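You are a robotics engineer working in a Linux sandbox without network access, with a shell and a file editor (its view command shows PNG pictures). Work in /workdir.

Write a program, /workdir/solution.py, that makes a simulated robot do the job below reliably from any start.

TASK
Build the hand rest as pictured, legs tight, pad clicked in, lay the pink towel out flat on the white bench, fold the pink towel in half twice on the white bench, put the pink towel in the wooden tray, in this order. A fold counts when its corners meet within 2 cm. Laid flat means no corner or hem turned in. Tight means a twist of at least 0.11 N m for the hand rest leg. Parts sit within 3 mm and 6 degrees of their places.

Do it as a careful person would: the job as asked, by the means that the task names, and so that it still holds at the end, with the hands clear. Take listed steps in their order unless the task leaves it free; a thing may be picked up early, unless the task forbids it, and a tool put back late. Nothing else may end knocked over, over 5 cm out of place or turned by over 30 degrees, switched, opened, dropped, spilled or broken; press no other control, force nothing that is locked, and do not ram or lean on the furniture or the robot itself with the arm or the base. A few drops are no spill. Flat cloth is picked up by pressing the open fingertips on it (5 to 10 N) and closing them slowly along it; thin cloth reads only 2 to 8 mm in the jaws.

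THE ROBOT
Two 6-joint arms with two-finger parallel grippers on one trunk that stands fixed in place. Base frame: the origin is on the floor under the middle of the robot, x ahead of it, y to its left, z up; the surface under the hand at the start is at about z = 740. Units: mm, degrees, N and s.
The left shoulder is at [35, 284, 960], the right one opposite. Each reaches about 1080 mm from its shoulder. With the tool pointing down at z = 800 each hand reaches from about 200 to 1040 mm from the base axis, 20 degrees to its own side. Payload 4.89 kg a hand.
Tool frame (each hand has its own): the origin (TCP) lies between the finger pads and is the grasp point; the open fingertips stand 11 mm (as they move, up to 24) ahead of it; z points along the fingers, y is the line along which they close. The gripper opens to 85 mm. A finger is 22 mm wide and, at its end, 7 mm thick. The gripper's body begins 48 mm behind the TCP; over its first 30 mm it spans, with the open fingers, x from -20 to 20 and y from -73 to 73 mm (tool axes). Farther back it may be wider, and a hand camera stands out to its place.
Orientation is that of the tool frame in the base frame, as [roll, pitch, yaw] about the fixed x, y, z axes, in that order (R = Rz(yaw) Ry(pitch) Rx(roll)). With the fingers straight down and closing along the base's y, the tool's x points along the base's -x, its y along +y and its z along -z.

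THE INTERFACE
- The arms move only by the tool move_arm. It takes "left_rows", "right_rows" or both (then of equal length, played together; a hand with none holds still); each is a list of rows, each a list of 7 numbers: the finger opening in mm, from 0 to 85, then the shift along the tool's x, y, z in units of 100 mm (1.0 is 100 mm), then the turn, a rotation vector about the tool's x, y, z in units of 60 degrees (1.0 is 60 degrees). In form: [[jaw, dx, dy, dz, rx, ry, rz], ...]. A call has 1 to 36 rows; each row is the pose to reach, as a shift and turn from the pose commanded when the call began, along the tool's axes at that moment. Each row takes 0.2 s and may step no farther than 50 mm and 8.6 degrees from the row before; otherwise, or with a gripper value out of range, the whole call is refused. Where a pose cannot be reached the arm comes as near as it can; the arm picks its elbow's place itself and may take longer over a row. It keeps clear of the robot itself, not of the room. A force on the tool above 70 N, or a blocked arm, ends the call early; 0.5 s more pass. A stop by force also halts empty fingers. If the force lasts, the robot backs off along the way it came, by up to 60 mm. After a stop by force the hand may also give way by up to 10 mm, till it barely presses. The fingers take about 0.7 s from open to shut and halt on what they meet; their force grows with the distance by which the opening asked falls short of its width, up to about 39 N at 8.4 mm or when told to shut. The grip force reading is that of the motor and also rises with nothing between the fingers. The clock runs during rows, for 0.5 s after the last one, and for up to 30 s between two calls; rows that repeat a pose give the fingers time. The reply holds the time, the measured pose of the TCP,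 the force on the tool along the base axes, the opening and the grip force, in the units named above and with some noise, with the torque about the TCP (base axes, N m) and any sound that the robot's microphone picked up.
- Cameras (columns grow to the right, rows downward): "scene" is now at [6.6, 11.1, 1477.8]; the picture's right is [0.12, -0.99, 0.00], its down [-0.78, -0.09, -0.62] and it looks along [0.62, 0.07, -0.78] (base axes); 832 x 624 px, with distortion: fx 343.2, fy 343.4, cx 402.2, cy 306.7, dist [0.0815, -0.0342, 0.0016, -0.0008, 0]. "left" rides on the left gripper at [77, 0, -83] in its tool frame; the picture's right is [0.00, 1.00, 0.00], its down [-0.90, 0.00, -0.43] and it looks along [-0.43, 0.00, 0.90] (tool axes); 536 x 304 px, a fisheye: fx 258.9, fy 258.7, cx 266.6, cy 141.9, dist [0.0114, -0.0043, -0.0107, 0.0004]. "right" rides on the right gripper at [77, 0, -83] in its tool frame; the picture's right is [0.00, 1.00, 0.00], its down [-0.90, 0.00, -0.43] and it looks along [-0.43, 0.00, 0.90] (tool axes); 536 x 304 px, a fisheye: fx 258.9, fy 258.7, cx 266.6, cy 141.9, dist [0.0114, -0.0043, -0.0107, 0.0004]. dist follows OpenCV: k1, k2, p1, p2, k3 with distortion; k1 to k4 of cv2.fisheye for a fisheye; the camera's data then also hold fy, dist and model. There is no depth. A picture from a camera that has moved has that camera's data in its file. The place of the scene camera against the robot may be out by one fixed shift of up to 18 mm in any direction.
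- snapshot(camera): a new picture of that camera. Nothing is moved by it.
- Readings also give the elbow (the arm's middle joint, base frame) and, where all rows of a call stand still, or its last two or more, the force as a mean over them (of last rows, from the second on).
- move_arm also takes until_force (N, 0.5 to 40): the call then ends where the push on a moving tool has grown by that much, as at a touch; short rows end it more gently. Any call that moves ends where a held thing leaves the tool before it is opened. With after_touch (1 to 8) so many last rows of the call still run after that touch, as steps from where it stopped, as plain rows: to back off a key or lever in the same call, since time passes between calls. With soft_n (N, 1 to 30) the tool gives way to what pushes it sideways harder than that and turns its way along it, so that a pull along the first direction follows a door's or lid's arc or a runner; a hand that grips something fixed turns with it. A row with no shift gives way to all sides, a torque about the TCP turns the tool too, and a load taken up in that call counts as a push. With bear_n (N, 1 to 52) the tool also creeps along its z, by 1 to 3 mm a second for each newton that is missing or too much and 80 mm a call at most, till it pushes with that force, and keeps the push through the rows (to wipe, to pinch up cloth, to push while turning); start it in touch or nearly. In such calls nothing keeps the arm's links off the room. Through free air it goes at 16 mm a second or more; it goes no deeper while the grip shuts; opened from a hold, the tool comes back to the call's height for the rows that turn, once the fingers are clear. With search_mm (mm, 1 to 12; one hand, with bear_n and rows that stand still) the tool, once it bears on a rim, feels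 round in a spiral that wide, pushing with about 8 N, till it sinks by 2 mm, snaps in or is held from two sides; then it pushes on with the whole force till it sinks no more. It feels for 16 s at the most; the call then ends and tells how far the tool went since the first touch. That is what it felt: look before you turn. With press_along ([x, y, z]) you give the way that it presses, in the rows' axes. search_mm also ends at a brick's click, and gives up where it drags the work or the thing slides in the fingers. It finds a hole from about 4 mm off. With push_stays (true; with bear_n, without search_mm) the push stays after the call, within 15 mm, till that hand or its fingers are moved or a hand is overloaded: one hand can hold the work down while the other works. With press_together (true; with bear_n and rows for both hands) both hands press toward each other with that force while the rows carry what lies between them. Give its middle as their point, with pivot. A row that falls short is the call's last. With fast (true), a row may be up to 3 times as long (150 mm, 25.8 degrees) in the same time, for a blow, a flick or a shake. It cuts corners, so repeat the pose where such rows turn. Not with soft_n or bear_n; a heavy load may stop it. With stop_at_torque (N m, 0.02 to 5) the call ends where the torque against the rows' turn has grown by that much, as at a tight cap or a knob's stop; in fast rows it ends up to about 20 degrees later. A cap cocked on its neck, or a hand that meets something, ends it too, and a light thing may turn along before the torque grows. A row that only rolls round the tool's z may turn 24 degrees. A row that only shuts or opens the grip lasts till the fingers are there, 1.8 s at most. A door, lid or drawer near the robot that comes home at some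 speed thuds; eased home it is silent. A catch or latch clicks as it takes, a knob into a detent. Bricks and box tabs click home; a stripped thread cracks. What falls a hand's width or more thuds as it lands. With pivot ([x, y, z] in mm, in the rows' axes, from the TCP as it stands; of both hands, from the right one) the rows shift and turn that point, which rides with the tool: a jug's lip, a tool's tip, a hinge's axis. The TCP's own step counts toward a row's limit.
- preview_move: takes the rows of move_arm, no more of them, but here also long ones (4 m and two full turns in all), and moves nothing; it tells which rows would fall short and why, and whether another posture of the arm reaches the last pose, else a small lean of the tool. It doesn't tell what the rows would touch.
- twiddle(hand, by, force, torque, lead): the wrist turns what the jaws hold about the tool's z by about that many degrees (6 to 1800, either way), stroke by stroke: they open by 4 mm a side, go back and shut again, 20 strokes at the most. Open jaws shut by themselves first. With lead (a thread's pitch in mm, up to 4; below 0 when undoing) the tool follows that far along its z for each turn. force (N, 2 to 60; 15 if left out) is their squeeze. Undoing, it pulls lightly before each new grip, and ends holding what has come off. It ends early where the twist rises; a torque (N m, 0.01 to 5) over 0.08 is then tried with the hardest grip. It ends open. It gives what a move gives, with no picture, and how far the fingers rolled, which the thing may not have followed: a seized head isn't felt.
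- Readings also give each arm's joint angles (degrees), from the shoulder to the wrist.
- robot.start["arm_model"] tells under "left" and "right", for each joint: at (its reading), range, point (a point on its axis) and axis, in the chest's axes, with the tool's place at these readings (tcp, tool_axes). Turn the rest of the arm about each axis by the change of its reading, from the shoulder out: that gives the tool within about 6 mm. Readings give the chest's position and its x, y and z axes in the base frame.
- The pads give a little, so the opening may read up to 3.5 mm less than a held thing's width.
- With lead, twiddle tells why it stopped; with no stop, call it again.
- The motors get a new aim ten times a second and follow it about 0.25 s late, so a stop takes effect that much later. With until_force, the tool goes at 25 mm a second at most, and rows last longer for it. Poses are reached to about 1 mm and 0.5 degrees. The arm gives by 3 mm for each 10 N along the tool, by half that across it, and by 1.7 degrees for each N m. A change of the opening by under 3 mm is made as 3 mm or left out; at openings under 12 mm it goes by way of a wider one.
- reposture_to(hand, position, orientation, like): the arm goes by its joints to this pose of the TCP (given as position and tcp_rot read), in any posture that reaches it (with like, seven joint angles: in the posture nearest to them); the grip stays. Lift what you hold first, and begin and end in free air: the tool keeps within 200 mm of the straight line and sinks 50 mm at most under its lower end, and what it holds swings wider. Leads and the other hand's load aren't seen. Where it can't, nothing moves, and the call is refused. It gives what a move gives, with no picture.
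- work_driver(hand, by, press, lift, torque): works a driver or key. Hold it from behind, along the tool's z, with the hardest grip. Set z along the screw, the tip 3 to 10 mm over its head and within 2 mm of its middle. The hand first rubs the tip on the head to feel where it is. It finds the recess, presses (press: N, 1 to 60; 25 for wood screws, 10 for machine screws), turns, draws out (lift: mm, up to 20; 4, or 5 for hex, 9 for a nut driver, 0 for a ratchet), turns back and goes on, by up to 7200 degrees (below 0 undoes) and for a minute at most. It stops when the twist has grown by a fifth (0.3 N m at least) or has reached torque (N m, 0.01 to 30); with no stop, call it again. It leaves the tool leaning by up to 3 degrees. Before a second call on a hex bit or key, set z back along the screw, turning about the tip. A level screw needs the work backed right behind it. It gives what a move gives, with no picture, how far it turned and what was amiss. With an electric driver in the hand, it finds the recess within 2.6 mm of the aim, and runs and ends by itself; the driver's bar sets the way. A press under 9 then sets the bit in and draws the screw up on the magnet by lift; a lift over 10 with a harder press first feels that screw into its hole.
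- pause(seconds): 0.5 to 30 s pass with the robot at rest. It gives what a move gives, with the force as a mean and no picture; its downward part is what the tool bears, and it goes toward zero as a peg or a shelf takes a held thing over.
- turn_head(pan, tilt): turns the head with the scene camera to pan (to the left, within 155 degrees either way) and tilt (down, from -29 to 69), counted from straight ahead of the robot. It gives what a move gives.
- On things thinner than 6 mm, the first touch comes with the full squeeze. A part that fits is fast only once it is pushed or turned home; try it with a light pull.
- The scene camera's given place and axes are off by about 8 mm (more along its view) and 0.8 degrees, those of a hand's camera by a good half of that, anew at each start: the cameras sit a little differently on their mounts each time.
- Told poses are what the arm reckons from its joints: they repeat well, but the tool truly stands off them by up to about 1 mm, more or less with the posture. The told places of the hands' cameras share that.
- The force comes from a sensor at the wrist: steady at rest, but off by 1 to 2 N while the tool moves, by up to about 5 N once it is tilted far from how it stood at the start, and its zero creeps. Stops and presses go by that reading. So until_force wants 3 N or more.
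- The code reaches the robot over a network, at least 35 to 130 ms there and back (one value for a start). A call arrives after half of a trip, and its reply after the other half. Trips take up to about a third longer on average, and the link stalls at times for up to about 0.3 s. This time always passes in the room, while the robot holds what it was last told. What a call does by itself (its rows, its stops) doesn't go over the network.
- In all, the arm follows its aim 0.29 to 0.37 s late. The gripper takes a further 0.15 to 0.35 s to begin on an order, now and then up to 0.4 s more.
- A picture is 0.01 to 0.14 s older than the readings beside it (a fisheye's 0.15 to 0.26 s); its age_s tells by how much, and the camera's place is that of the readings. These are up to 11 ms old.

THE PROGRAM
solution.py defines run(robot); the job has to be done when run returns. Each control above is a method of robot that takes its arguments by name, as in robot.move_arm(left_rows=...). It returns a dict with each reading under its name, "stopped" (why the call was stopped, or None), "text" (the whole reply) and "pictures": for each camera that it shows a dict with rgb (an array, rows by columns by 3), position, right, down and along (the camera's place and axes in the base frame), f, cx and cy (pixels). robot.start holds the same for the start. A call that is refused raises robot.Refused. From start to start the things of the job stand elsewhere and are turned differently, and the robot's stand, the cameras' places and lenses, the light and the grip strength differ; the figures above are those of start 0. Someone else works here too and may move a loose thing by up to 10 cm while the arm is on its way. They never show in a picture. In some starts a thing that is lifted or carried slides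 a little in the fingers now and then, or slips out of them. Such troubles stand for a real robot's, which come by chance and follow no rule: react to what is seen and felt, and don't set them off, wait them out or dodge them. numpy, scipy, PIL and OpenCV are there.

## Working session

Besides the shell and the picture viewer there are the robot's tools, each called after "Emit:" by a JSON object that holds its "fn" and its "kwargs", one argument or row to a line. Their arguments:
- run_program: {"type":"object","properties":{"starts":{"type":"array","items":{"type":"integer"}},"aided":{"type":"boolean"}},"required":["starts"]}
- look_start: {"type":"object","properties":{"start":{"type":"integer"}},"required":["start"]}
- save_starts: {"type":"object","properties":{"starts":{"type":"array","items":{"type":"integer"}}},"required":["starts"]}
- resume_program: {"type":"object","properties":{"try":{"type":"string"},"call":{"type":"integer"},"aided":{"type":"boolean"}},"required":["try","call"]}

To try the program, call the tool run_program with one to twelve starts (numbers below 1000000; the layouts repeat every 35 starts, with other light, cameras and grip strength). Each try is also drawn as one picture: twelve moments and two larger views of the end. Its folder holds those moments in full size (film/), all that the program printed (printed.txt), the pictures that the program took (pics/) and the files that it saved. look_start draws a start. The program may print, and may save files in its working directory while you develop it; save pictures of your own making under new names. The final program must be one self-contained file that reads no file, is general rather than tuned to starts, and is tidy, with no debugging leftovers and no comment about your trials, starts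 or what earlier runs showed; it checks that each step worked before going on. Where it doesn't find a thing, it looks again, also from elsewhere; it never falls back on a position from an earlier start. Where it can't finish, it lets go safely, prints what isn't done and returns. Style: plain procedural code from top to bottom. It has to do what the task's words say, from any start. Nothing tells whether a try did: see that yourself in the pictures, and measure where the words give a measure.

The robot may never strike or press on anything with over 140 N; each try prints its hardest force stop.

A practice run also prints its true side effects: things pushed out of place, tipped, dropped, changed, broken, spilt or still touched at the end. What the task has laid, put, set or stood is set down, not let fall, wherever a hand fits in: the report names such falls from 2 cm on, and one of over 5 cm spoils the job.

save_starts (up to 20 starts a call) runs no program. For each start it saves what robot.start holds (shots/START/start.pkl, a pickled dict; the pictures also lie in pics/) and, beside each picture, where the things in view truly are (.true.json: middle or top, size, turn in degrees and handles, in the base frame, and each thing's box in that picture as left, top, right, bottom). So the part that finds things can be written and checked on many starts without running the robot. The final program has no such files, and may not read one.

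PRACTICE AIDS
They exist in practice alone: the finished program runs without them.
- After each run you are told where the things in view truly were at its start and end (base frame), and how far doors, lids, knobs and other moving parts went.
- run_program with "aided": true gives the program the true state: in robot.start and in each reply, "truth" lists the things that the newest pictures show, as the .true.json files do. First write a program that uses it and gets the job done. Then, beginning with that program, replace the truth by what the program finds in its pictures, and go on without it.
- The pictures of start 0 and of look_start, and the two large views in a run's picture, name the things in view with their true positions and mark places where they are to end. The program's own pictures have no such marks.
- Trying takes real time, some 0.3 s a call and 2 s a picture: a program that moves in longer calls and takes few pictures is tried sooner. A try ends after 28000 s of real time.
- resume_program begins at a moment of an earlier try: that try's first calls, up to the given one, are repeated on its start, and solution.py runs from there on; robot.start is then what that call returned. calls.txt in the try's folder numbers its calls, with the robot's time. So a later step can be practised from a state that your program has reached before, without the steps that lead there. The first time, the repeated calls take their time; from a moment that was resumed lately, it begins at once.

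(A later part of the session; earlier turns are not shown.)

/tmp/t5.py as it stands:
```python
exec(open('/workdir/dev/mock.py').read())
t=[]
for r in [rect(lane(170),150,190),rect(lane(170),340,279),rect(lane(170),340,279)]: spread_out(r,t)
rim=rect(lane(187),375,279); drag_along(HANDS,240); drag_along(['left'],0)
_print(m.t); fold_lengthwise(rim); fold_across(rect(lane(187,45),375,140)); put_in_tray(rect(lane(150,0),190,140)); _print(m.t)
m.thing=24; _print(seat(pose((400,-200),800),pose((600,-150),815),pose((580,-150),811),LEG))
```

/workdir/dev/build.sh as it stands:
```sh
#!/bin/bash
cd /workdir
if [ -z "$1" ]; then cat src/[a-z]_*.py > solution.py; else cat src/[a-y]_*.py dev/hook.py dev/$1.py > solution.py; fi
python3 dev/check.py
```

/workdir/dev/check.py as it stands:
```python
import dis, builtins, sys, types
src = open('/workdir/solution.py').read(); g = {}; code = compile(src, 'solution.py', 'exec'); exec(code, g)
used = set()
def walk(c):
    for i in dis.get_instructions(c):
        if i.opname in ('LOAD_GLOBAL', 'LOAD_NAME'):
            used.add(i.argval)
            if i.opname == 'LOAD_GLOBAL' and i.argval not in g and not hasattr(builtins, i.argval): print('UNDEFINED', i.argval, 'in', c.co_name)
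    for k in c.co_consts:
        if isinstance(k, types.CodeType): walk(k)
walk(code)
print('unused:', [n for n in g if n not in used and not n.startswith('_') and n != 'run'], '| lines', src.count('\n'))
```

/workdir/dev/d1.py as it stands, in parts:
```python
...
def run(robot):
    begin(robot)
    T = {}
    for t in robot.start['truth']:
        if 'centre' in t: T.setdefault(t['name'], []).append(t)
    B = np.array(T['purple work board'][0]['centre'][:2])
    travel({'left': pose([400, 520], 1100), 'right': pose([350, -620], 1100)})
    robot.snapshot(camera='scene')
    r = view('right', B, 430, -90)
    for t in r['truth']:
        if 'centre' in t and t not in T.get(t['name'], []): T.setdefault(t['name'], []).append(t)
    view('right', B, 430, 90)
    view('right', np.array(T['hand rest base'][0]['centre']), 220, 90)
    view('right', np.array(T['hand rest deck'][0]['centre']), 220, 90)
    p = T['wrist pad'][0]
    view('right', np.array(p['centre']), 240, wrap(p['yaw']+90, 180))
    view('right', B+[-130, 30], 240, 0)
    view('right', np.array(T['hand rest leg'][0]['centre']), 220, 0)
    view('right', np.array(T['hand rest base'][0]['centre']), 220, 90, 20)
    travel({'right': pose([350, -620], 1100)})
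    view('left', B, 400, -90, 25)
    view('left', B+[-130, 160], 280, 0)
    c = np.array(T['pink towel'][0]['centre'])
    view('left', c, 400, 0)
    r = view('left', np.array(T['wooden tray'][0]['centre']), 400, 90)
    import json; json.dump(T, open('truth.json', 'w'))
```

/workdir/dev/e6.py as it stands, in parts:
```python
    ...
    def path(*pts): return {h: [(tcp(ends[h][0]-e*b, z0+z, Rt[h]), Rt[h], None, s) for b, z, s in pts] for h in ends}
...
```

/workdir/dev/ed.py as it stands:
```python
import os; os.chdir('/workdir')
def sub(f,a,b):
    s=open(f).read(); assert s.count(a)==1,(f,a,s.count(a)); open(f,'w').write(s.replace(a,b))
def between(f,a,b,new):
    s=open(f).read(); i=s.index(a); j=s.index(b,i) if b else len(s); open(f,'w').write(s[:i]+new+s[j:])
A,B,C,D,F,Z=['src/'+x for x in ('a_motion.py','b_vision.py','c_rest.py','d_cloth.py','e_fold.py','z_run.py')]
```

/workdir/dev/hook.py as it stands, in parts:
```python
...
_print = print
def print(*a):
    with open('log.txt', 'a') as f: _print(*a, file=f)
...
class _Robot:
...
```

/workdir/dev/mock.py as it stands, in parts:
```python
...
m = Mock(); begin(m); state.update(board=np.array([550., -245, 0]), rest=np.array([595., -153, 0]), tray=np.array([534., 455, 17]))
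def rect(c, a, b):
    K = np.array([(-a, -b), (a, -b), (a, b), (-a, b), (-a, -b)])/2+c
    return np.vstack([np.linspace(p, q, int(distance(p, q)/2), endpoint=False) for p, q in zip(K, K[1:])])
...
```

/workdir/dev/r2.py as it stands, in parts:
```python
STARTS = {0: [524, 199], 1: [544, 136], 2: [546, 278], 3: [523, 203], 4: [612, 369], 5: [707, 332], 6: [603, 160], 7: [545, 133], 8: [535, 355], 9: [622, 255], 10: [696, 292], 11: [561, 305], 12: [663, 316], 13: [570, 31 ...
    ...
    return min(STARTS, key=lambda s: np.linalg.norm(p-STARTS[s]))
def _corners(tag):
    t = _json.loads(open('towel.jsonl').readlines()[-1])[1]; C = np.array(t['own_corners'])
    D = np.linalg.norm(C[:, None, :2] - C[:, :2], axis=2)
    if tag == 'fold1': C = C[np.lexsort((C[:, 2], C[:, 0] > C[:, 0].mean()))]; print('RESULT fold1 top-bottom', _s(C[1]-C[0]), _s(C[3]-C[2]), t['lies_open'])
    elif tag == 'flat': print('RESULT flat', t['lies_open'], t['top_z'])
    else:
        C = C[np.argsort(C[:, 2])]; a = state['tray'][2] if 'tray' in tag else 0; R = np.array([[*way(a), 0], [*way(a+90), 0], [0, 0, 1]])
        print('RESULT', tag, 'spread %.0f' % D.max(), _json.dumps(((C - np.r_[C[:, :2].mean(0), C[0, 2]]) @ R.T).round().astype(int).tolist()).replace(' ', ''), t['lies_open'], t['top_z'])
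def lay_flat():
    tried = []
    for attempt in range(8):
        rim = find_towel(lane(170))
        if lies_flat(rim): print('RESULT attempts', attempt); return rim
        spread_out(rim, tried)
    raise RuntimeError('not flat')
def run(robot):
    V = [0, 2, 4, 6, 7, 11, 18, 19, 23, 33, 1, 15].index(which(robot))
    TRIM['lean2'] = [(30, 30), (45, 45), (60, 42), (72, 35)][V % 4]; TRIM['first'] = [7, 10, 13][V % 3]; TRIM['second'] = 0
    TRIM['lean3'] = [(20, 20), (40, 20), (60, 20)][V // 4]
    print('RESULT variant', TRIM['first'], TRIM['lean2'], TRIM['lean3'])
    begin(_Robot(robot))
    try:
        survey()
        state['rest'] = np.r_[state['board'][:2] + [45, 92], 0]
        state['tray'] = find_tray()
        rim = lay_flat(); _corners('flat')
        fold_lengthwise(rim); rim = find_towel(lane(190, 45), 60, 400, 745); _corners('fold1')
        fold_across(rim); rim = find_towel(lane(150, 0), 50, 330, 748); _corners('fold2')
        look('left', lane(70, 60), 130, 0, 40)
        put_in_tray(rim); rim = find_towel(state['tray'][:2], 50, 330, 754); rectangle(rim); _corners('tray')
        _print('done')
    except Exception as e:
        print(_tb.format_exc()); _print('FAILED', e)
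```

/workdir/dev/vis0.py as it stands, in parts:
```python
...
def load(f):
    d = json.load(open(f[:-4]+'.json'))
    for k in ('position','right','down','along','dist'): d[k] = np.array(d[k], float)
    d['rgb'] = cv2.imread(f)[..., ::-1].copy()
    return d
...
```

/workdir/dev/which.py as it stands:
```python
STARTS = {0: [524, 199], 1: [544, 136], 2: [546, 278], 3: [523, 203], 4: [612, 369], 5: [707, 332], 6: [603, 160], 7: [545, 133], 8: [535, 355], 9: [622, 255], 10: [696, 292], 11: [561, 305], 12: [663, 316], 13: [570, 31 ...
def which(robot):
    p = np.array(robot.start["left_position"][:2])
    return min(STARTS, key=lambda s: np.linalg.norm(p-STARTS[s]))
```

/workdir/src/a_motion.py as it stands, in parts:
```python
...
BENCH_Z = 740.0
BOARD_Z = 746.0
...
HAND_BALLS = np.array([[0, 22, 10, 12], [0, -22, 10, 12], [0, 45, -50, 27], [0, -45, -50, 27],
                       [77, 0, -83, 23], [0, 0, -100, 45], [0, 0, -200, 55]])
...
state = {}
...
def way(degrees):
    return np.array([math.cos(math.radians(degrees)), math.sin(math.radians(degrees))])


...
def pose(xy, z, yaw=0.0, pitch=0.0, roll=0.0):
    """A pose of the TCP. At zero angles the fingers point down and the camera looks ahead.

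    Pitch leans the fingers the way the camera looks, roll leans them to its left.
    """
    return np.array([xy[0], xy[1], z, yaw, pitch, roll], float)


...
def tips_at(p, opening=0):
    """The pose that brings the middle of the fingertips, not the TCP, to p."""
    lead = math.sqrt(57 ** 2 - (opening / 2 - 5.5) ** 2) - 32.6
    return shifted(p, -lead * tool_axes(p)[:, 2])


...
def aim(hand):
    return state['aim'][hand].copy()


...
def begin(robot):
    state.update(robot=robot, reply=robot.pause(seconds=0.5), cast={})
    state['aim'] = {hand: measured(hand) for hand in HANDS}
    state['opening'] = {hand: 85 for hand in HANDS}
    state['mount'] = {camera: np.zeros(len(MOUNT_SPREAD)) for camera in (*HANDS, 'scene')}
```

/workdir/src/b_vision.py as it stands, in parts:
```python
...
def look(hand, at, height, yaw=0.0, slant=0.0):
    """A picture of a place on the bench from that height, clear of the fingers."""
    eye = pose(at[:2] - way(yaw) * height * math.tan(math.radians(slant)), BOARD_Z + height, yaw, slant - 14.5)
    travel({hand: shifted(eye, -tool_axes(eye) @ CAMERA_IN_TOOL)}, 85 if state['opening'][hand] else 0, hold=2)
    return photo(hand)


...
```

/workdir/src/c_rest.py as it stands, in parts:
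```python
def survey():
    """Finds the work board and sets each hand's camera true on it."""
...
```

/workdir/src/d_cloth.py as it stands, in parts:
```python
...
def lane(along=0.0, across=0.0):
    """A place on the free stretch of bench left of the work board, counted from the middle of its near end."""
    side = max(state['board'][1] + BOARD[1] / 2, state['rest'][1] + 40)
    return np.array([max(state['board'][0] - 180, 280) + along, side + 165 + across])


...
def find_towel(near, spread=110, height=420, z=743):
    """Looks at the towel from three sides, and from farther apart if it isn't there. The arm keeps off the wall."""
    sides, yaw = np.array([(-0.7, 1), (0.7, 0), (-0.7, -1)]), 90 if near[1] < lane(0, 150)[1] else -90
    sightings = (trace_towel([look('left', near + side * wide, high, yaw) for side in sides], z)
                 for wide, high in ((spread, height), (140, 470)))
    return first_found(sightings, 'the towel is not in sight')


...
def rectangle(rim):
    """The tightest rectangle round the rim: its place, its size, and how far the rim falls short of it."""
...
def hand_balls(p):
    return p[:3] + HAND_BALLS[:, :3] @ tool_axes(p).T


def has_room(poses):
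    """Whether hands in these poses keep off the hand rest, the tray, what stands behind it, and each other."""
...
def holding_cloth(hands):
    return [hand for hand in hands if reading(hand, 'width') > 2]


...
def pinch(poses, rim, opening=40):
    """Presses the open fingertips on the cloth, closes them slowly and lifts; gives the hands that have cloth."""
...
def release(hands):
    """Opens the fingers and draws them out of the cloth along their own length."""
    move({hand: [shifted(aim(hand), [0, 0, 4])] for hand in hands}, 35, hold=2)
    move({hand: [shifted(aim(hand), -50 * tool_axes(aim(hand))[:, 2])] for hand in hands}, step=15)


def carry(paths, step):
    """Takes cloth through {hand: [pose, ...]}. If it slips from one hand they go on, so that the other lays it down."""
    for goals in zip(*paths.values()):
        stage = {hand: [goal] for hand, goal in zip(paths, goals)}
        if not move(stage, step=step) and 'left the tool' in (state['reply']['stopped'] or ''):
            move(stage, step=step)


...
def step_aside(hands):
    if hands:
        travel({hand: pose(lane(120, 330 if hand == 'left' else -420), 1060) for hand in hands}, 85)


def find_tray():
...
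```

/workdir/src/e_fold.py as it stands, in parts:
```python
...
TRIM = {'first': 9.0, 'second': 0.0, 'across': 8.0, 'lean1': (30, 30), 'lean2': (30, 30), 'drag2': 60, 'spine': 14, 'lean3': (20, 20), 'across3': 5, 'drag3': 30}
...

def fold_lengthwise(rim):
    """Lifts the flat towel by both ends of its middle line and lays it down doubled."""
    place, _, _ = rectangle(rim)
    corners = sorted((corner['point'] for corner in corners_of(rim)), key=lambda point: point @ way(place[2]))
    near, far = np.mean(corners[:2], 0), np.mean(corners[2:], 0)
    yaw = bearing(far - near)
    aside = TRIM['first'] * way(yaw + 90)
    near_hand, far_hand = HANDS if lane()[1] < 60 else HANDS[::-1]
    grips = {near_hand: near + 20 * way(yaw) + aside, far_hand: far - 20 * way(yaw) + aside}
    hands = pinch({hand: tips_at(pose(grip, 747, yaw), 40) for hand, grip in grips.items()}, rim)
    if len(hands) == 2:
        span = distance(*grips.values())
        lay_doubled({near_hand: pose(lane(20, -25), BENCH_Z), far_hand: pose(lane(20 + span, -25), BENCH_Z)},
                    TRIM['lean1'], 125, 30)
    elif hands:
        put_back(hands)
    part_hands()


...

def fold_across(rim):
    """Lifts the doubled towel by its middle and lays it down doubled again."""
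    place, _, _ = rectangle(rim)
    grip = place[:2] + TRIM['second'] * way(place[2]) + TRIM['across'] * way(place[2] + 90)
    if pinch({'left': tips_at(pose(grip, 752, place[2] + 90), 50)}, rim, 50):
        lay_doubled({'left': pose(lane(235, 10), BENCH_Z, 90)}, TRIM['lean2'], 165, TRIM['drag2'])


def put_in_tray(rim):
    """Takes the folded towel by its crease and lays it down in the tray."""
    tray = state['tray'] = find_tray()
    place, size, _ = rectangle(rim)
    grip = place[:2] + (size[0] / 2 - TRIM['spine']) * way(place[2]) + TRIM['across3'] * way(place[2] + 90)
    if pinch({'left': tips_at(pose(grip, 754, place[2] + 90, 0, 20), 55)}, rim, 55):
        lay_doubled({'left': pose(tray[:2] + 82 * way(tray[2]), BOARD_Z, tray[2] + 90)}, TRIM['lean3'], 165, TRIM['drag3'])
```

View /workdir/w/a.png

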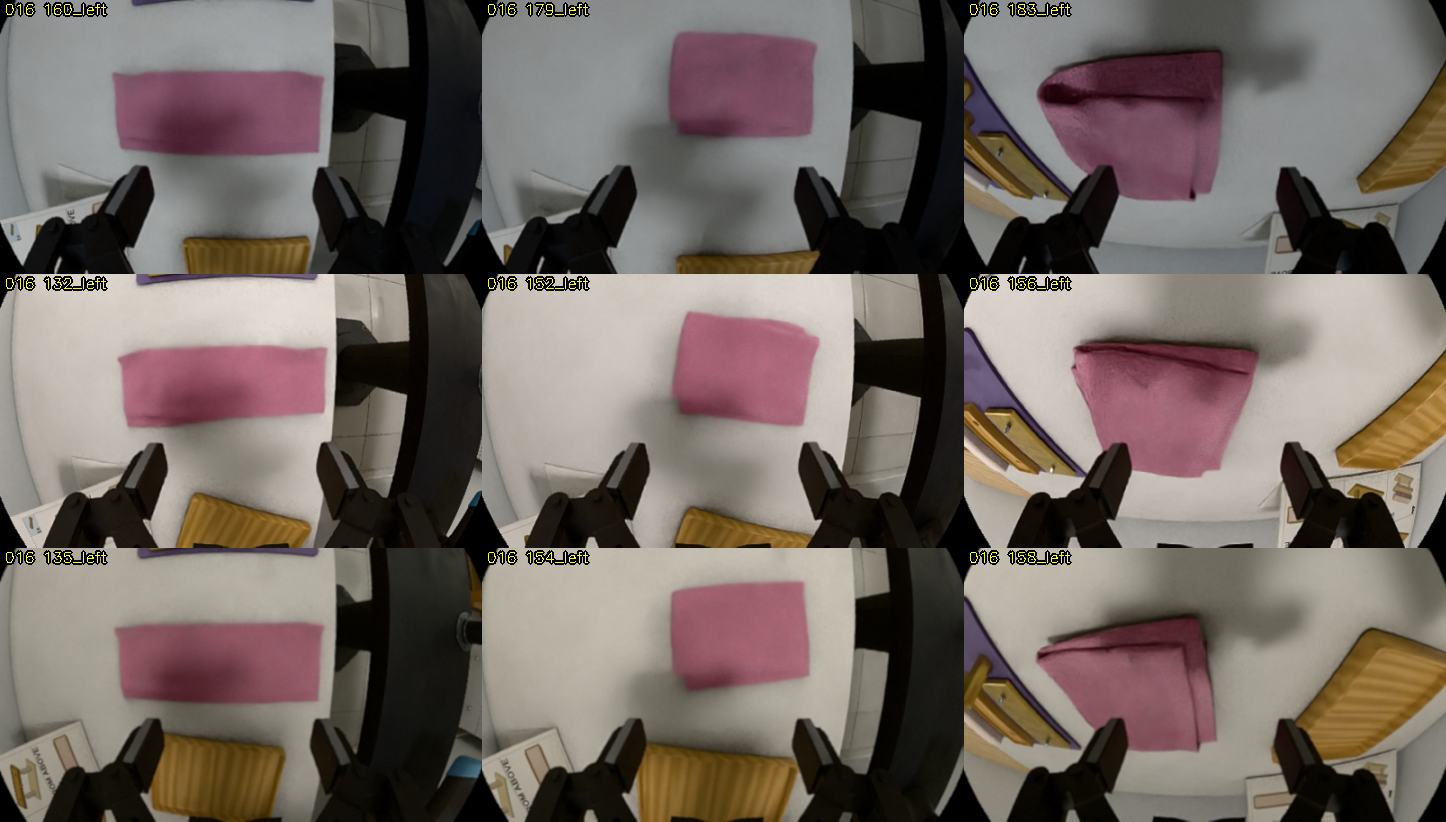

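```bash
cd /workdir; python3 - <<'E'
exec(open('dev/ed.py').read())
between(F,"TRIM = ","def fold_lengthwise",'''TRIM = {'first': 0.0, 'second': 0.0, 'across': 8.0, 'spine': 14, 'across3': 5, 'lean2': 35}


def lay_doubled(ends, lean, hang, lead):
    """Lays down cloth that hangs from its crease, which is drawn to the hands' right till it comes to the ends.

    The loose edges touch down first and are dragged straight. Tells whether the hands still held it at the end.
    """
    stages = [(hang + lead, hang + 60), (hang + lead, hang + lead / 4), (hang - 30, hang - 28), (50, 75), (0, 15)]
    paths = {hand: [tips_at(pose(end[:2] + back * way(end[3] + 90), end[2] + up, end[3], end[4], lean))
                    for back, up in stages] for hand, end in ends.items()}
    carry({hand: [np.r_[aim(hand)[:2], path[0][2], aim(hand)[3:]], *path] for hand, path in paths.items()}, 18)
    held = len(holding_cloth(ends)) == len(ends)
    release(ends)
    return held


''')
sub(F,"TRIM['lean1'], 125, 30)","30, 125, 55)")
between(F,"def fold_across",None,'''def fold_across(rim):
    """Lifts the doubled towel by its middle and lays it down doubled again."""
    place, size, _ = rectangle(rim)
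    yaw = place[2] + 90
    middle = place[:2] + TRIM['second'] * way(place[2])
    if TRIM['across'] == 'two':
        spots = {'left': (size[1] / 2 - 22, -13), 'right': (size[1] / 2 - 122, 15)}
    else:
        spots = {'left': (TRIM['across'], 0)}
    hands = pinch({hand: tips_at(pose(middle + aside * way(yaw), 752, yaw, pitch), 50)
                   for hand, (aside, pitch) in spots.items()}, rim, 50)
    if hands:
        lay_doubled({hand: pose(lane(235, 20 + spots[hand][0]), BENCH_Z, 90, spots[hand][1]) for hand in hands},
                    TRIM['lean2'], 172, 100)
    step_aside(['right'])


def by_spine(rim, to, z, lead):
    place, size, _ = rectangle(rim)
    grip = place[:2] + (size[0] / 2 - TRIM['spine']) * way(place[2]) + TRIM['across3'] * way(place[2] + 90)
    if pinch({'left': tips_at(pose(grip, 754, place[2] + 90, 0, 20), 55)}, rim, 55):
        lay_doubled({'left': pose(to[:2] + 82 * way(to[2]) + TRIM['across3'] * way(to[2] + 90), z, to[2] + 90)}, 20, 172, lead)


def put_in_tray(rim):
    """Takes the folded towel by its crease and lays it down in the tray."""
    state['tray'] = find_tray()
    by_spine(rim, state['tray'], BOARD_Z, 60)
''')
import json,glob
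TR={}
for s in range(35):
    T=json.load(open(glob.glob(f'shots/{s}/pics/*scene*.true.json')[0]))['things']
    TR[s]=[t for t in T if t['name']=='wooden tray' and 'centre' in t][0]['centre'][:2]
open('dev/which.py','w').write(f'''STARTS = {TR}
def which(robot):
    p = np.array([t for t in robot.start['truth'] if t['name'] == 'wooden tray' and 'centre' in t][0]['centre'][:2])
    return min(STARTS, key=lambda s: np.linalg.norm(p-STARTS[s]))
''')
s=open('dev/r2.py').read()
s=open('dev/which.py').read()+s[s.index('def _corners'):s.index('def run')]+'''def run(robot):
    V = ([0, 2, 4, 6, 7, 11, 18, 19, 23, 3, 5, 10, which(robot)].index(which(robot))) % 12
    TRIM['across'] = ['two', 25, 42][V % 3]; TRIM['first'] = [0, 5][V // 3 % 2]; TRIM['second'] = [0, 3][V // 6]
    A3 = [(45, 25, 8), (28, 45, 35)][V % 2]
    print('RESULT variant', TRIM, A3)
    begin(_Robot(robot))
    try:
        survey()
        state['rest'] = np.r_[state['board'][:2] + [45, 92], 0]
        state['tray'] = find_tray()
        rim = lay_flat(); _corners('flat')
        fold_lengthwise(rim); rim = find_towel(lane(190, 45), 60, 400, 745); _corners('fold1')
        fold_across(rim); rim = find_towel(lane(150, 20), 50, 330, 748); _corners('fold2')
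        for a in A3[:2]:
            TRIM['across3'] = a
            look('left', lane(70, 60), 130, 0, 40)
            by_spine(rim, np.r_[lane(150, 10), 0], BENCH_Z, 80); rim = find_towel(lane(150, 20), 50, 330, 748); _corners(f'carry{a}')
        TRIM['across3'] = A3[2]
        put_in_tray(rim); rim = find_towel(state['tray'][:2], 50, 330, 754); rectangle(rim); _corners(f'tray{A3[2]}')
        _print('done')
    except Exception as e:
        print(_tb.format_exc()); _print('FAILED', e)
'''
open('dev/r2.py','w').write(s)
E
bash dev/build.sh r2; cat >> /tmp/t5.py <<'E'
TRIM['across']='two'; m.thing=4; fold_across(rect(lane(187,45),375,144)); _print('ok')
for roll in (0,35): _print(has_room({'left':tips_at(pose(lane(200,70),755,90,-13,roll)),'right':tips_at(pose(lane(200,-30),755,90,15,roll))}))
E
python3 /tmp/t5.py
```

```text
unused: ['build_hand_rest'] | lines 1013
131.29999999999998
204.89999999999995
False
ok
True
False
```

```bash
cd /workdir; sed -i "s/- 22, -13), 'right': (size\[1\] \/ 2 - 122, 15)/- 22, -15), 'right': (size[1] \/ 2 - 122, 19)/" src/e_fold.py; bash dev/build.sh r2; cat > /tmp/t6.py <<'E'
exec(open('/workdir/dev/mock.py').read())
for roll in (0,35):
    a,b=[hand_balls(p) for p in (tips_at(pose(lane(200,70),755,90,-15,roll)),tips_at(pose(lane(200,-30),755,90,19,roll)))]
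    r=HAND_BALLS[:,3]; _print((np.linalg.norm(a[:,None]-b,axis=2)-r[:,None]-r).min(), np.linalg.norm(a[-1]-b[-1]))
E
python3 /tmp/t6.py; grep -n "122" src/e_fold.py
```

```text
unused: ['build_hand_rest'] | lines 1013
25.96055903864466 231.02634034277884
14.469074336307045 207.3272589537077
56:        spots = {'left': (size[1] / 2 - 22, -15), 'right': (size[1] / 2 - 122, 19)}
```

Emit:
{"fn": "run_program", "kwargs": {
  "starts": [105,107,109,111,112,116,123,124,128,3,5,10],
  "aided": true
}}

```text
start 105: the program ran to its end; ended at 388 s after 194 calls; force stops 0; side effects: none; picture: runs/017_start105/film.png
truly, at the start (base frame, mm): hand rest deck middle [595.0, -247.0, 754.0], turned 0.0 degrees; hand rest leg middle [406.0, -189.0, 780.0], turned 178.0 degrees; hand rest leg middle [413.0, -134.0, 780.0], turned 120.0 degrees; wrist pad middle [614.0, -386.0, 762.0], turned 30.0 degrees; pink towel middle [575.0, 72.0, 768.0], its own corners [[490.0, 154.0, 743.0], [628.0, 97.0, 743.0], [506.0, -35.0, 744.0], [587.0, 177.0, 743.0]], 20% lying open; white bench top [745.0, 90.0, 740.0], turned 90.0 degrees; wooden tray top [534.0, 455.0, 746.0], turned -73.0 degrees; purple work board middle [550.0, -245.0, 747.0], turned -90.0 degrees; hand rest base middle [595.0, -153.0, 756.0], turned 0.0 degrees; wooden tray middle [534.0, 455.0, 754.0], turned -73.0 degrees
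truly, at the end (base frame, mm): hand rest deck middle [595.0, -247.0, 754.0], turned 0.0 degrees; hand rest leg middle [406.0, -189.0, 780.0], turned 178.0 degrees; hand rest leg middle [413.0, -134.0, 780.0], turned 120.0 degrees; wrist pad middle [614.0, -386.0, 762.0], turned 30.0 degrees; pink towel middle [542.0, 461.0, 758.0], its own corners [[431.0, 490.0, 762.0], [434.0, 483.0, 755.0], [435.0, 509.0, 749.0], [446.0, 493.0, 772.0]], 27% lying open; white bench top [745.0, 90.0, 740.0], turned 90.0 degrees; wooden tray top [534.0, 455.0, 746.0], turned -73.0 degrees; wooden tray middle [534.0, 455.0, 754.0], turned -73.0 degrees; purple work board middle [550.0, -245.0, 747.0], turned -90.0 degrees; hand rest base middle [595.0, -153.0, 756.0], turned 0.0 degrees; leaflet middle [901.0, 435.0, 873.0], turned -86.0 degrees
done

start 107: the program ran to its end; ended at 434 s after 216 calls; force stops 0; side effects: none; picture: runs/017_start107/film.png
truly, at the start (base frame, mm): hand rest deck middle [595.0, -147.0, 754.0], turned 0.0 degrees; hand rest leg middle [399.0, -132.0, 780.0], turned 21.0 degrees; hand rest leg middle [460.0, -68.0, 780.0], turned 46.0 degrees; wrist pad middle [571.0, -247.0, 762.0], turned 2.0 degrees; pink towel middle [596.0, 203.0, 766.0], its own corners [[525.0, 305.0, 743.0], [652.0, 218.0, 743.0], [514.0, 98.0, 743.0], [648.0, 308.0, 744.0]], 23% lying open; white bench top [745.0, 190.0, 740.0], turned 90.0 degrees; wooden tray top [538.0, 502.0, 746.0], turned -119.0 degrees; hand rest base middle [595.0, -53.0, 756.0], turned 0.0 degrees; purple work board middle [550.0, -145.0, 747.0], turned -90.0 degrees; leaflet middle [885.0, 535.0, 873.0], turned -82.0 degrees; wooden tray middle [538.0, 502.0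, 754.0], turned -119.0 degrees
truly, at the end (base frame, mm): hand rest deck middle [595.0, -147.0, 754.0], turned 0.0 degrees; hand rest leg middle [399.0, -132.0, 780.0], turned 21.0 degrees; hand rest leg middle [460.0, -68.0, 780.0], turned 46.0 degrees; wrist pad middle [571.0, -247.0, 762.0], turned 2.0 degrees; pink towel middle [551.0, 509.0, 761.0], its own corners [[524.0, 614.0, 749.0], [527.0, 601.0, 768.0], [513.0, 612.0, 763.0], [516.0, 610.0, 757.0]], 25% lying open; white bench top [745.0, 190.0, 740.0], turned 90.0 degrees; wooden tray top [538.0, 502.0, 746.0], turned -119.0 degrees; wooden tray middle [538.0, 502.0, 754.0], turned -119.0 degrees; purple work board middle [550.0, -145.0, 747.0], turned -90.0 degrees; hand rest base middle [595.0, -53.0, 756.0], turned 0.0 degrees; leaflet middle [885.0, 535.0, 873.0], turned -82.0 degrees
done

start 109: the program ran to its end; ended at 223 s after 110 calls; force stops 0; side effects: none; picture: runs/017_start109/film.png
truly, at the start (base frame, mm): hand rest deck middle [545.0, -197.0, 754.0], turned 0.0 degrees; hand rest leg middle [412.0, -180.0, 780.0], turned -95.0 degrees; hand rest leg middle [364.0, -75.0, 780.0], turned -13.0 degrees; wrist pad middle [429.0, -339.0, 761.0], turned -4.0 degrees; pink towel middle [432.0, 165.0, 768.0], its own corners [[358.0, 259.0, 743.0], [489.0, 191.0, 743.0], [366.0, 64.0, 743.0], [462.0, 239.0, 784.0]], 18% lying open; white bench top [695.0, 140.0, 740.0], turned 90.0 degrees; wooden tray top [504.0, 504.0, 746.0], turned -108.0 degrees; hand rest base middle [545.0, -103.0, 756.0], turned 0.0 degrees; purple work board middle [500.0, -195.0, 747.0], turned -90.0 degrees; leaflet middle [902.0, 418.0, 873.0], turned -100.0 degrees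; wooden tray middle [504.0, 504.0, 754.0], turned -108.0 degrees
truly, at the end (base frame, mm): hand rest deck middle [545.0, -197.0, 754.0], turned 0.0 degrees; hand rest leg middle [412.0, -180.0, 780.0], turned -95.0 degrees; hand rest leg middle [364.0, -75.0, 780.0], turned -13.0 degrees; wrist pad middle [429.0, -339.0, 761.0], turned -4.0 degrees; pink towel middle [584.0, 121.0, 745.0], its own corners [[499.0, 283.0, 747.0], [496.0, -47.0, 743.0], [721.0, -61.0, 746.0], [714.0, 309.0, 751.0]], 93% lying open; white bench top [695.0, 140.0, 740.0], turned 90.0 degrees; wooden tray top [504.0, 504.0, 746.0], turned -108.0 degrees; purple work board middle [500.0, -195.0, 747.0], turned -90.0 degrees; hand rest base middle [545.0, -103.0, 756.0], turned 0.0 degrees
FAILED the towel offers no hold

start 111: the program ran to its end; ended at 373 s after 193 calls; force stops 0; side effects: none; picture: runs/017_start111/film.png
truly, at the start (base frame, mm): hand rest deck middle [445.0, -297.0, 754.0], turned 0.0 degrees; hand rest leg middle [232.0, -243.0, 780.0], turned 58.0 degrees; hand rest leg middle [305.0, -206.0, 780.0], turned 95.0 degrees; wrist pad middle [445.0, -385.0, 762.0], turned 0.0 degrees; pink towel middle [386.0, 30.0, 765.0], its own corners [[301.0, 115.0, 743.0], [424.0, 39.0, 742.0], [307.0, -58.0, 745.0], [421.0, 144.0, 745.0]], 24% lying open; white bench top [595.0, 40.0, 740.0], turned 90.0 degrees; wooden tray top [381.0, 307.0, 746.0], turned -79.0 degrees; purple work board middle [400.0, -295.0, 747.0], turned -90.0 degrees; hand rest base middle [445.0, -203.0, 756.0], turned 0.0 degrees; leaflet middle [805.0, 363.0, 873.0], turned -84.0 degrees; wooden tray middle [381.0, 307.0, 754.0], turned -79.0 degrees
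truly, at the end (base frame, mm): hand rest deck middle [445.0, -297.0, 754.0], turned 0.0 degrees; hand rest leg middle [232.0, -243.0, 780.0], turned 58.0 degrees; hand rest leg middle [305.0, -206.0, 780.0], turned 95.0 degrees; wrist pad middle [445.0, -385.0, 762.0], turned 0.0 degrees; pink towel middle [380.0, 323.0, 762.0], its own corners [[304.0, 389.0, 771.0], [287.0, 368.0, 751.0], [285.0, 368.0, 757.0], [286.0, 367.0, 769.0]], 23% lying open; white bench top [595.0, 40.0, 740.0], turned 90.0 degrees; wooden tray top [381.0, 307.0, 746.0], turned -79.0 degrees; wooden tray middle [381.0, 307.0, 754.0], turned -79.0 degrees; purple work board middle [400.0, -295.0, 747.0], turned -90.0 degrees; hand rest base middle [445.0, -203.0, 756.0], turned 0.0 degrees
done

start 112: the program ran to its end; ended at 582 s after 291 calls; force stops 0; side effects: none; picture: runs/017_start112/film.png
truly, at the start (base frame, mm): hand rest deck middle [645.0, -297.0, 754.0], turned 0.0 degrees; hand rest leg middle [502.0, -219.0, 780.0], turned -153.0 degrees; hand rest leg middle [444.0, -267.0, 780.0], turned 40.0 degrees; wrist pad middle [645.0, -385.0, 762.0], turned 0.0 degrees; pink towel middle [614.0, 59.0, 762.0], its own corners [[537.0, 137.0, 743.0], [641.0, 63.0, 742.0], [548.0, -57.0, 743.0], [649.0, 188.0, 744.0]], 27% lying open; white bench top [795.0, 40.0, 740.0], turned 90.0 degrees; wooden tray top [583.0, 401.0, 746.0], turned -83.0 degrees; purple work board middle [600.0, -295.0, 747.0], turned -90.0 degrees; hand rest base middle [645.0, -203.0, 756.0], turned 0.0 degrees; wooden tray middle [583.0, 401.0, 754.0], turned -83.0 degrees
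truly, at the end (base frame, mm): hand rest deck middle [645.0, -297.0, 754.0], turned 0.0 degrees; hand rest leg middle [502.0, -219.0, 780.0], turned -153.0 degrees; hand rest leg middle [444.0, -267.0, 780.0], turned 40.0 degrees; wrist pad middle [645.0, -385.0, 762.0], turned 0.0 degrees; pink towel middle [593.0, 406.0, 759.0], its own corners [[491.0, 456.0, 761.0], [496.0, 460.0, 757.0], [498.0, 476.0, 749.0], [508.0, 460.0, 769.0]], 26% lying open; white bench top [795.0, 40.0, 740.0], turned 90.0 degrees; wooden tray top [584.0, 401.0, 746.0], turned -83.0 degrees; wooden tray middle [584.0, 401.0, 754.0], turned -83.0 degrees; purple work board middle [600.0, -295.0, 747.0], turned -90.0 degrees; hand rest base middle [645.0, -203.0, 756.0], turned 0.0 degrees
done

start 116: the program ran to its end; ended at 441 s after 215 calls; force stops 0; side effects: none; picture: runs/017_start116/film.png
truly, at the start (base frame, mm): hand rest deck middle [645.0, -197.0, 754.0], turned 0.0 degrees; hand rest leg middle [511.0, -119.0, 780.0], turned -101.0 degrees; hand rest leg middle [489.0, -174.0, 780.0], turned -60.0 degrees; wrist pad middle [675.0, -333.0, 762.0], turned -45.0 degrees; pink towel middle [576.0, 175.0, 765.0], its own corners [[497.0, 268.0, 743.0], [617.0, 181.0, 742.0], [491.0, 104.0, 743.0], [613.0, 286.0, 744.0]], 24% lying open; white bench top [795.0, 140.0, 740.0], turned 90.0 degrees; wooden tray top [610.0, 482.0, 746.0], turned -85.0 degrees; hand rest base middle [645.0, -103.0, 756.0], turned 0.0 degrees; purple work board middle [600.0, -195.0, 747.0], turned -90.0 degrees; wooden tray middle [610.0, 482.0, 754.0], turned -85.0 degrees
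truly, at the end (base frame, mm): hand rest deck middle [645.0, -197.0, 754.0], turned 0.0 degrees; hand rest leg middle [511.0, -119.0, 780.0], turned -101.0 degrees; hand rest leg middle [489.0, -174.0, 780.0], turned -60.0 degrees; wrist pad middle [675.0, -333.0, 762.0], turned -45.0 degrees; pink towel middle [615.0, 497.0, 762.0], its own corners [[543.0, 561.0, 761.0], [522.0, 559.0, 749.0], [519.0, 565.0, 754.0], [531.0, 529.0, 761.0]], 25% lying open; white bench top [795.0, 140.0, 740.0], turned 90.0 degrees; wooden tray top [610.0, 482.0, 746.0], turned -85.0 degrees; wooden tray middle [610.0, 482.0, 754.0], turned -85.0 degrees; purple work board middle [600.0, -195.0, 747.0], turned -90.0 degrees; hand rest base middle [645.0, -103.0, 756.0], turned 0.0 degrees; leaflet middle [995.0, 473.0, 873.0], turned -103.0 degrees
done

start 123: the program ran to its end; ended at 433 s after 209 calls; force stops 0; side effects: none; picture: runs/017_start123/film.png
truly, at the start (base frame, mm): hand rest deck middle [595.0, -347.0, 754.0], turned 0.0 degrees; hand rest leg middle [413.0, -303.0, 780.0], turned -55.0 degrees; hand rest leg middle [398.0, -244.0, 780.0], turned -13.0 degrees; wrist pad middle [603.0, -451.0, 762.0], turned -5.0 degrees; pink towel middle [584.0, -12.0, 767.0], its own corners [[514.0, 87.0, 743.0], [641.0, -4.0, 743.0], [499.0, -66.0, 743.0], [603.0, 109.0, 743.0]], 23% lying open; white bench top [745.0, -10.0, 740.0], turned 90.0 degrees; wooden tray top [517.0, 337.0, 746.0], turned -97.0 degrees; purple work board middle [550.0, -345.0, 747.0], turned -90.0 degrees; hand rest base middle [595.0, -253.0, 756.0], turned 0.0 degrees; wooden tray middle [517.0, 337.0, 754.0], turned -97.0 degrees
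truly, at the end (base frame, mm): hand rest deck middle [595.0, -347.0, 754.0], turned 0.0 degrees; hand rest leg middle [413.0, -303.0, 780.0], turned -55.0 degrees; hand rest leg middle [398.0, -244.0, 780.0], turned -13.0 degrees; wrist pad middle [603.0, -451.0, 762.0], turned -5.0 degrees; pink towel middle [469.0, 259.0, 764.0], its own corners [[524.0, 168.0, 744.0], [605.0, 337.0, 751.0], [618.0, 339.0, 760.0], [524.0, 203.0, 743.0]], 33% lying open; white bench top [745.0, -10.0, 740.0], turned 90.0 degrees; wooden tray top [517.0, 337.0, 746.0], turned -97.0 degrees; wooden tray middle [517.0, 337.0, 754.0], turned -97.0 degrees; purple work board middle [550.0, -345.0, 747.0], turned -90.0 degrees; hand rest base middle [595.0, -253.0, 756.0], turned 0.0 degrees; leaflet middle [826.0, 355.0, 873.0], turned -91.0 degrees
done

start 124: the program ran to its end; ended at 401 s after 194 calls; force stops 0; side effects: none; picture: runs/017_start124/film.png
truly, at the start (base frame, mm): hand rest deck middle [364.0, -250.0, 754.0], turned -2.0 degrees; hand rest leg middle [262.0, -175.0, 780.0], turned -169.0 degrees; hand rest leg middle [321.0, -160.0, 780.0], turned -83.0 degrees; wrist pad middle [445.0, -335.0, 762.0], turned 0.0 degrees; pink towel middle [423.0, 82.0, 766.0], its own corners [[356.0, 181.0, 743.0], [481.0, 95.0, 743.0], [333.0, -25.0, 749.0], [467.0, 195.0, 743.0]], 23% lying open; white bench top [595.0, 90.0, 740.0], turned 90.0 degrees; wooden tray top [399.0, 386.0, 746.0], turned -62.0 degrees; hand rest base middle [445.0, -153.0, 756.0], turned 0.0 degrees; leaflet middle [718.0, 432.0, 873.0], turned -99.0 degrees; purple work board middle [400.0, -245.0, 747.0], turned -90.0 degrees; wooden tray middle [399.0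, 386.0, 754.0], turned -62.0 degrees
truly, at the end (base frame, mm): hand rest deck middle [364.0, -250.0, 754.0], turned -2.0 degrees; hand rest leg middle [262.0, -175.0, 780.0], turned -169.0 degrees; hand rest leg middle [321.0, -160.0, 780.0], turned -83.0 degrees; wrist pad middle [445.0, -335.0, 762.0], turned 0.0 degrees; pink towel middle [396.0, 399.0, 761.0], its own corners [[279.0, 421.0, 749.0], [305.0, 421.0, 754.0], [299.0, 432.0, 749.0], [308.0, 442.0, 776.0]], 25% lying open; white bench top [595.0, 90.0, 740.0], turned 90.0 degrees; wooden tray top [399.0, 386.0, 746.0], turned -62.0 degrees; wooden tray middle [399.0, 386.0, 754.0], turned -62.0 degrees; purple work board middle [400.0, -245.0, 747.0], turned -90.0 degrees; hand rest base middle [445.0, -153.0, 756.0], turned 0.0 degrees; leaflet middle [718.0, 432.0, 873.0], turned -99.0 degrees
done

start 128: the program ran to its end; ended at 393 s after 192 calls; force stops 0; side effects: none; picture: runs/017_start128/film.png
truly, at the start (base frame, mm): hand rest deck middle [545.0, -147.0, 754.0], turned 0.0 degrees; hand rest leg middle [362.0, -190.0, 780.0], turned 177.0 degrees; hand rest leg middle [408.0, -155.0, 780.0], turned 34.0 degrees; wrist pad middle [545.0, -235.0, 762.0], turned 0.0 degrees; pink towel middle [460.0, 219.0, 767.0], its own corners [[372.0, 290.0, 743.0], [492.0, 223.0, 742.0], [419.0, 97.0, 744.0], [494.0, 312.0, 744.0]], 21% lying open; white bench top [695.0, 190.0, 740.0], turned 90.0 degrees; wooden tray top [497.0, 481.0, 746.0], turned -81.0 degrees; wooden tray middle [497.0, 481.0, 754.0], turned -81.0 degrees; purple work board middle [500.0, -145.0, 747.0], turned -90.0 degrees; hand rest base middle [545.0, -53.0, 756.0], turned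 0.0 degrees; leaflet middle [895.0, 437.0, 873.0], turned -88.0 degrees
truly, at the end (base frame, mm): hand rest deck middle [545.0, -147.0, 754.0], turned 0.0 degrees; hand rest leg middle [362.0, -190.0, 780.0], turned 177.0 degrees; hand rest leg middle [408.0, -155.0, 780.0], turned 34.0 degrees; wrist pad middle [545.0, -235.0, 762.0], turned 0.0 degrees; pink towel middle [506.0, 486.0, 761.0], its own corners [[425.0, 558.0, 756.0], [410.0, 529.0, 750.0], [409.0, 539.0, 756.0], [411.0, 535.0, 765.0]], 25% lying open; white bench top [695.0, 190.0, 740.0], turned 90.0 degrees; wooden tray top [497.0, 481.0, 746.0], turned -81.0 degrees; wooden tray middle [497.0, 481.0, 754.0], turned -81.0 degrees; purple work board middle [500.0, -145.0, 747.0], turned -90.0 degrees; hand rest base middle [545.0, -53.0, 756.0], turned 0.0 degrees
done

start 3: the program ran to its end; ended at 504 s after 244 calls; force stops 0; side effects: none; picture: runs/017_start3/film.png
truly, at the start (base frame, mm): hand rest deck middle [545.0, -247.0, 754.0], turned 0.0 degrees; hand rest leg middle [347.0, -138.0, 780.0], turned -117.0 degrees; hand rest leg middle [338.0, -262.0, 780.0], turned 152.0 degrees; wrist pad middle [447.0, -351.0, 762.0], turned 0.0 degrees; pink towel middle [468.0, 66.0, 767.0], its own corners [[388.0, 154.0, 743.0], [528.0, 73.0, 743.0], [381.0, -12.0, 743.0], [447.0, 192.0, 750.0]], 23% lying open; white bench top [695.0, 90.0, 740.0], turned 90.0 degrees; wooden tray top [489.0, 362.0, 746.0], turned -105.0 degrees; wooden tray middle [489.0, 362.0, 754.0], turned -105.0 degrees; hand rest base middle [545.0, -153.0, 756.0], turned 0.0 degrees; purple work board middle [500.0, -245.0, 747.0], turned -90.0 degrees; leaflet middle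 [856.0, 429.0, 873.0], turned -96.0 degrees
truly, at the end (base frame, mm): hand rest deck middle [545.0, -247.0, 754.0], turned 0.0 degrees; hand rest leg middle [347.0, -138.0, 780.0], turned -117.0 degrees; hand rest leg middle [338.0, -262.0, 780.0], turned 152.0 degrees; wrist pad middle [447.0, -351.0, 762.0], turned 0.0 degrees; pink towel middle [498.0, 373.0, 758.0], its own corners [[435.0, 466.0, 749.0], [434.0, 467.0, 757.0], [452.0, 470.0, 771.0], [453.0, 465.0, 752.0]], 27% lying open; white bench top [695.0, 90.0, 740.0], turned 90.0 degrees; wooden tray top [489.0, 361.0, 746.0], turned -105.0 degrees; wooden tray middle [489.0, 361.0, 754.0], turned -105.0 degrees; purple work board middle [500.0, -245.0, 747.0], turned -90.0 degrees; hand rest base middle [545.0, -153.0, 756.0], turned 0.0 degrees
done

start 5: the program ran to its end; ended at 399 s after 192 calls; force stops 0; side effects: none; picture: runs/017_start5/film.png
truly, at the start (base frame, mm): hand rest deck middle [545.0, -247.0, 754.0], turned 0.0 degrees; hand rest leg middle [415.0, -151.0, 780.0], turned -154.0 degrees; hand rest leg middle [362.0, -260.0, 780.0], turned 89.0 degrees; wrist pad middle [476.0, -326.0, 762.0], turned -179.0 degrees; pink towel middle [467.0, 148.0, 768.0], its own corners [[403.0, 237.0, 743.0], [520.0, 153.0, 743.0], [387.0, 107.0, 743.0], [473.0, 269.0, 746.0]], 22% lying open; white bench top [695.0, 90.0, 740.0], turned 90.0 degrees; wooden tray top [475.0, 437.0, 746.0], turned -104.0 degrees; leaflet middle [802.0, 430.0, 873.0], turned -96.0 degrees; purple work board middle [500.0, -245.0, 747.0], turned -90.0 degrees; hand rest base middle [545.0, -153.0, 756.0], turned 0.0 degrees; wooden tray middle [475.0, 437.0, 754.0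], turned -104.0 degrees
truly, at the end (base frame, mm): hand rest deck middle [545.0, -247.0, 754.0], turned 0.0 degrees; hand rest leg middle [415.0, -151.0, 780.0], turned -154.0 degrees; hand rest leg middle [362.0, -260.0, 780.0], turned 89.0 degrees; wrist pad middle [476.0, -326.0, 762.0], turned -179.0 degrees; pink towel middle [483.0, 441.0, 762.0], its own corners [[427.0, 534.0, 776.0], [415.0, 500.0, 749.0], [408.0, 517.0, 761.0], [407.0, 517.0, 774.0]], 26% lying open; white bench top [695.0, 90.0, 740.0], turned 90.0 degrees; wooden tray top [475.0, 437.0, 746.0], turned -104.0 degrees; wooden tray middle [475.0, 437.0, 754.0], turned -104.0 degrees; purple work board middle [500.0, -245.0, 747.0], turned -90.0 degrees; hand rest base middle [545.0, -153.0, 756.0], turned 0.0 degrees; leaflet middle [802.0, 430.0, 873.0], turned -96.0 degrees
done

start 10: the program ran to its end; ended at 481 s after 244 calls; force stops 0; side effects: none; picture: runs/017_start10/film.png
truly, at the start (base frame, mm): hand rest deck middle [601.0, -295.0, 754.0], turned 178.0 degrees; hand rest leg middle [588.0, -228.0, 780.0], turned -143.0 degrees; hand rest leg middle [413.0, -252.0, 780.0], turned -141.0 degrees; wrist pad middle [554.0, -391.0, 761.0], turned -168.0 degrees; pink towel middle [484.0, 66.0, 765.0], its own corners [[395.0, 139.0, 743.0], [520.0, 75.0, 742.0], [444.0, -62.0, 743.0], [499.0, 188.0, 744.0]], 25% lying open; white bench top [745.0, 90.0, 740.0], turned 90.0 degrees; wooden tray top [531.0, 380.0, 746.0], turned -66.0 degrees; purple work board middle [550.0, -245.0, 747.0], turned -90.0 degrees; wooden tray middle [531.0, 380.0, 754.0], turned -66.0 degrees; leaflet middle [955.0, 379.0, 873.0], turned -91.0 degrees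; hand rest base middle [595.0, -153.0, 756.0], turned 0.0 degrees
truly, at the end (base frame, mm): hand rest deck middle [601.0, -295.0, 754.0], turned 178.0 degrees; hand rest leg middle [588.0, -228.0, 780.0], turned -143.0 degrees; hand rest leg middle [413.0, -252.0, 780.0], turned -141.0 degrees; wrist pad middle [554.0, -391.0, 761.0], turned -168.0 degrees; pink towel middle [518.0, 396.0, 764.0], its own corners [[424.0, 417.0, 749.0], [420.0, 430.0, 764.0], [431.0, 459.0, 772.0], [433.0, 429.0, 749.0]], 24% lying open; white bench top [745.0, 90.0, 740.0], turned 90.0 degrees; wooden tray top [531.0, 380.0, 746.0], turned -66.0 degrees; wooden tray middle [531.0, 380.0, 754.0], turned -66.0 degrees; purple work board middle [550.0, -245.0, 747.0], turned -90.0 degrees; hand rest base middle [595.0, -153.0, 756.0], turned 0.0 degrees
done
```

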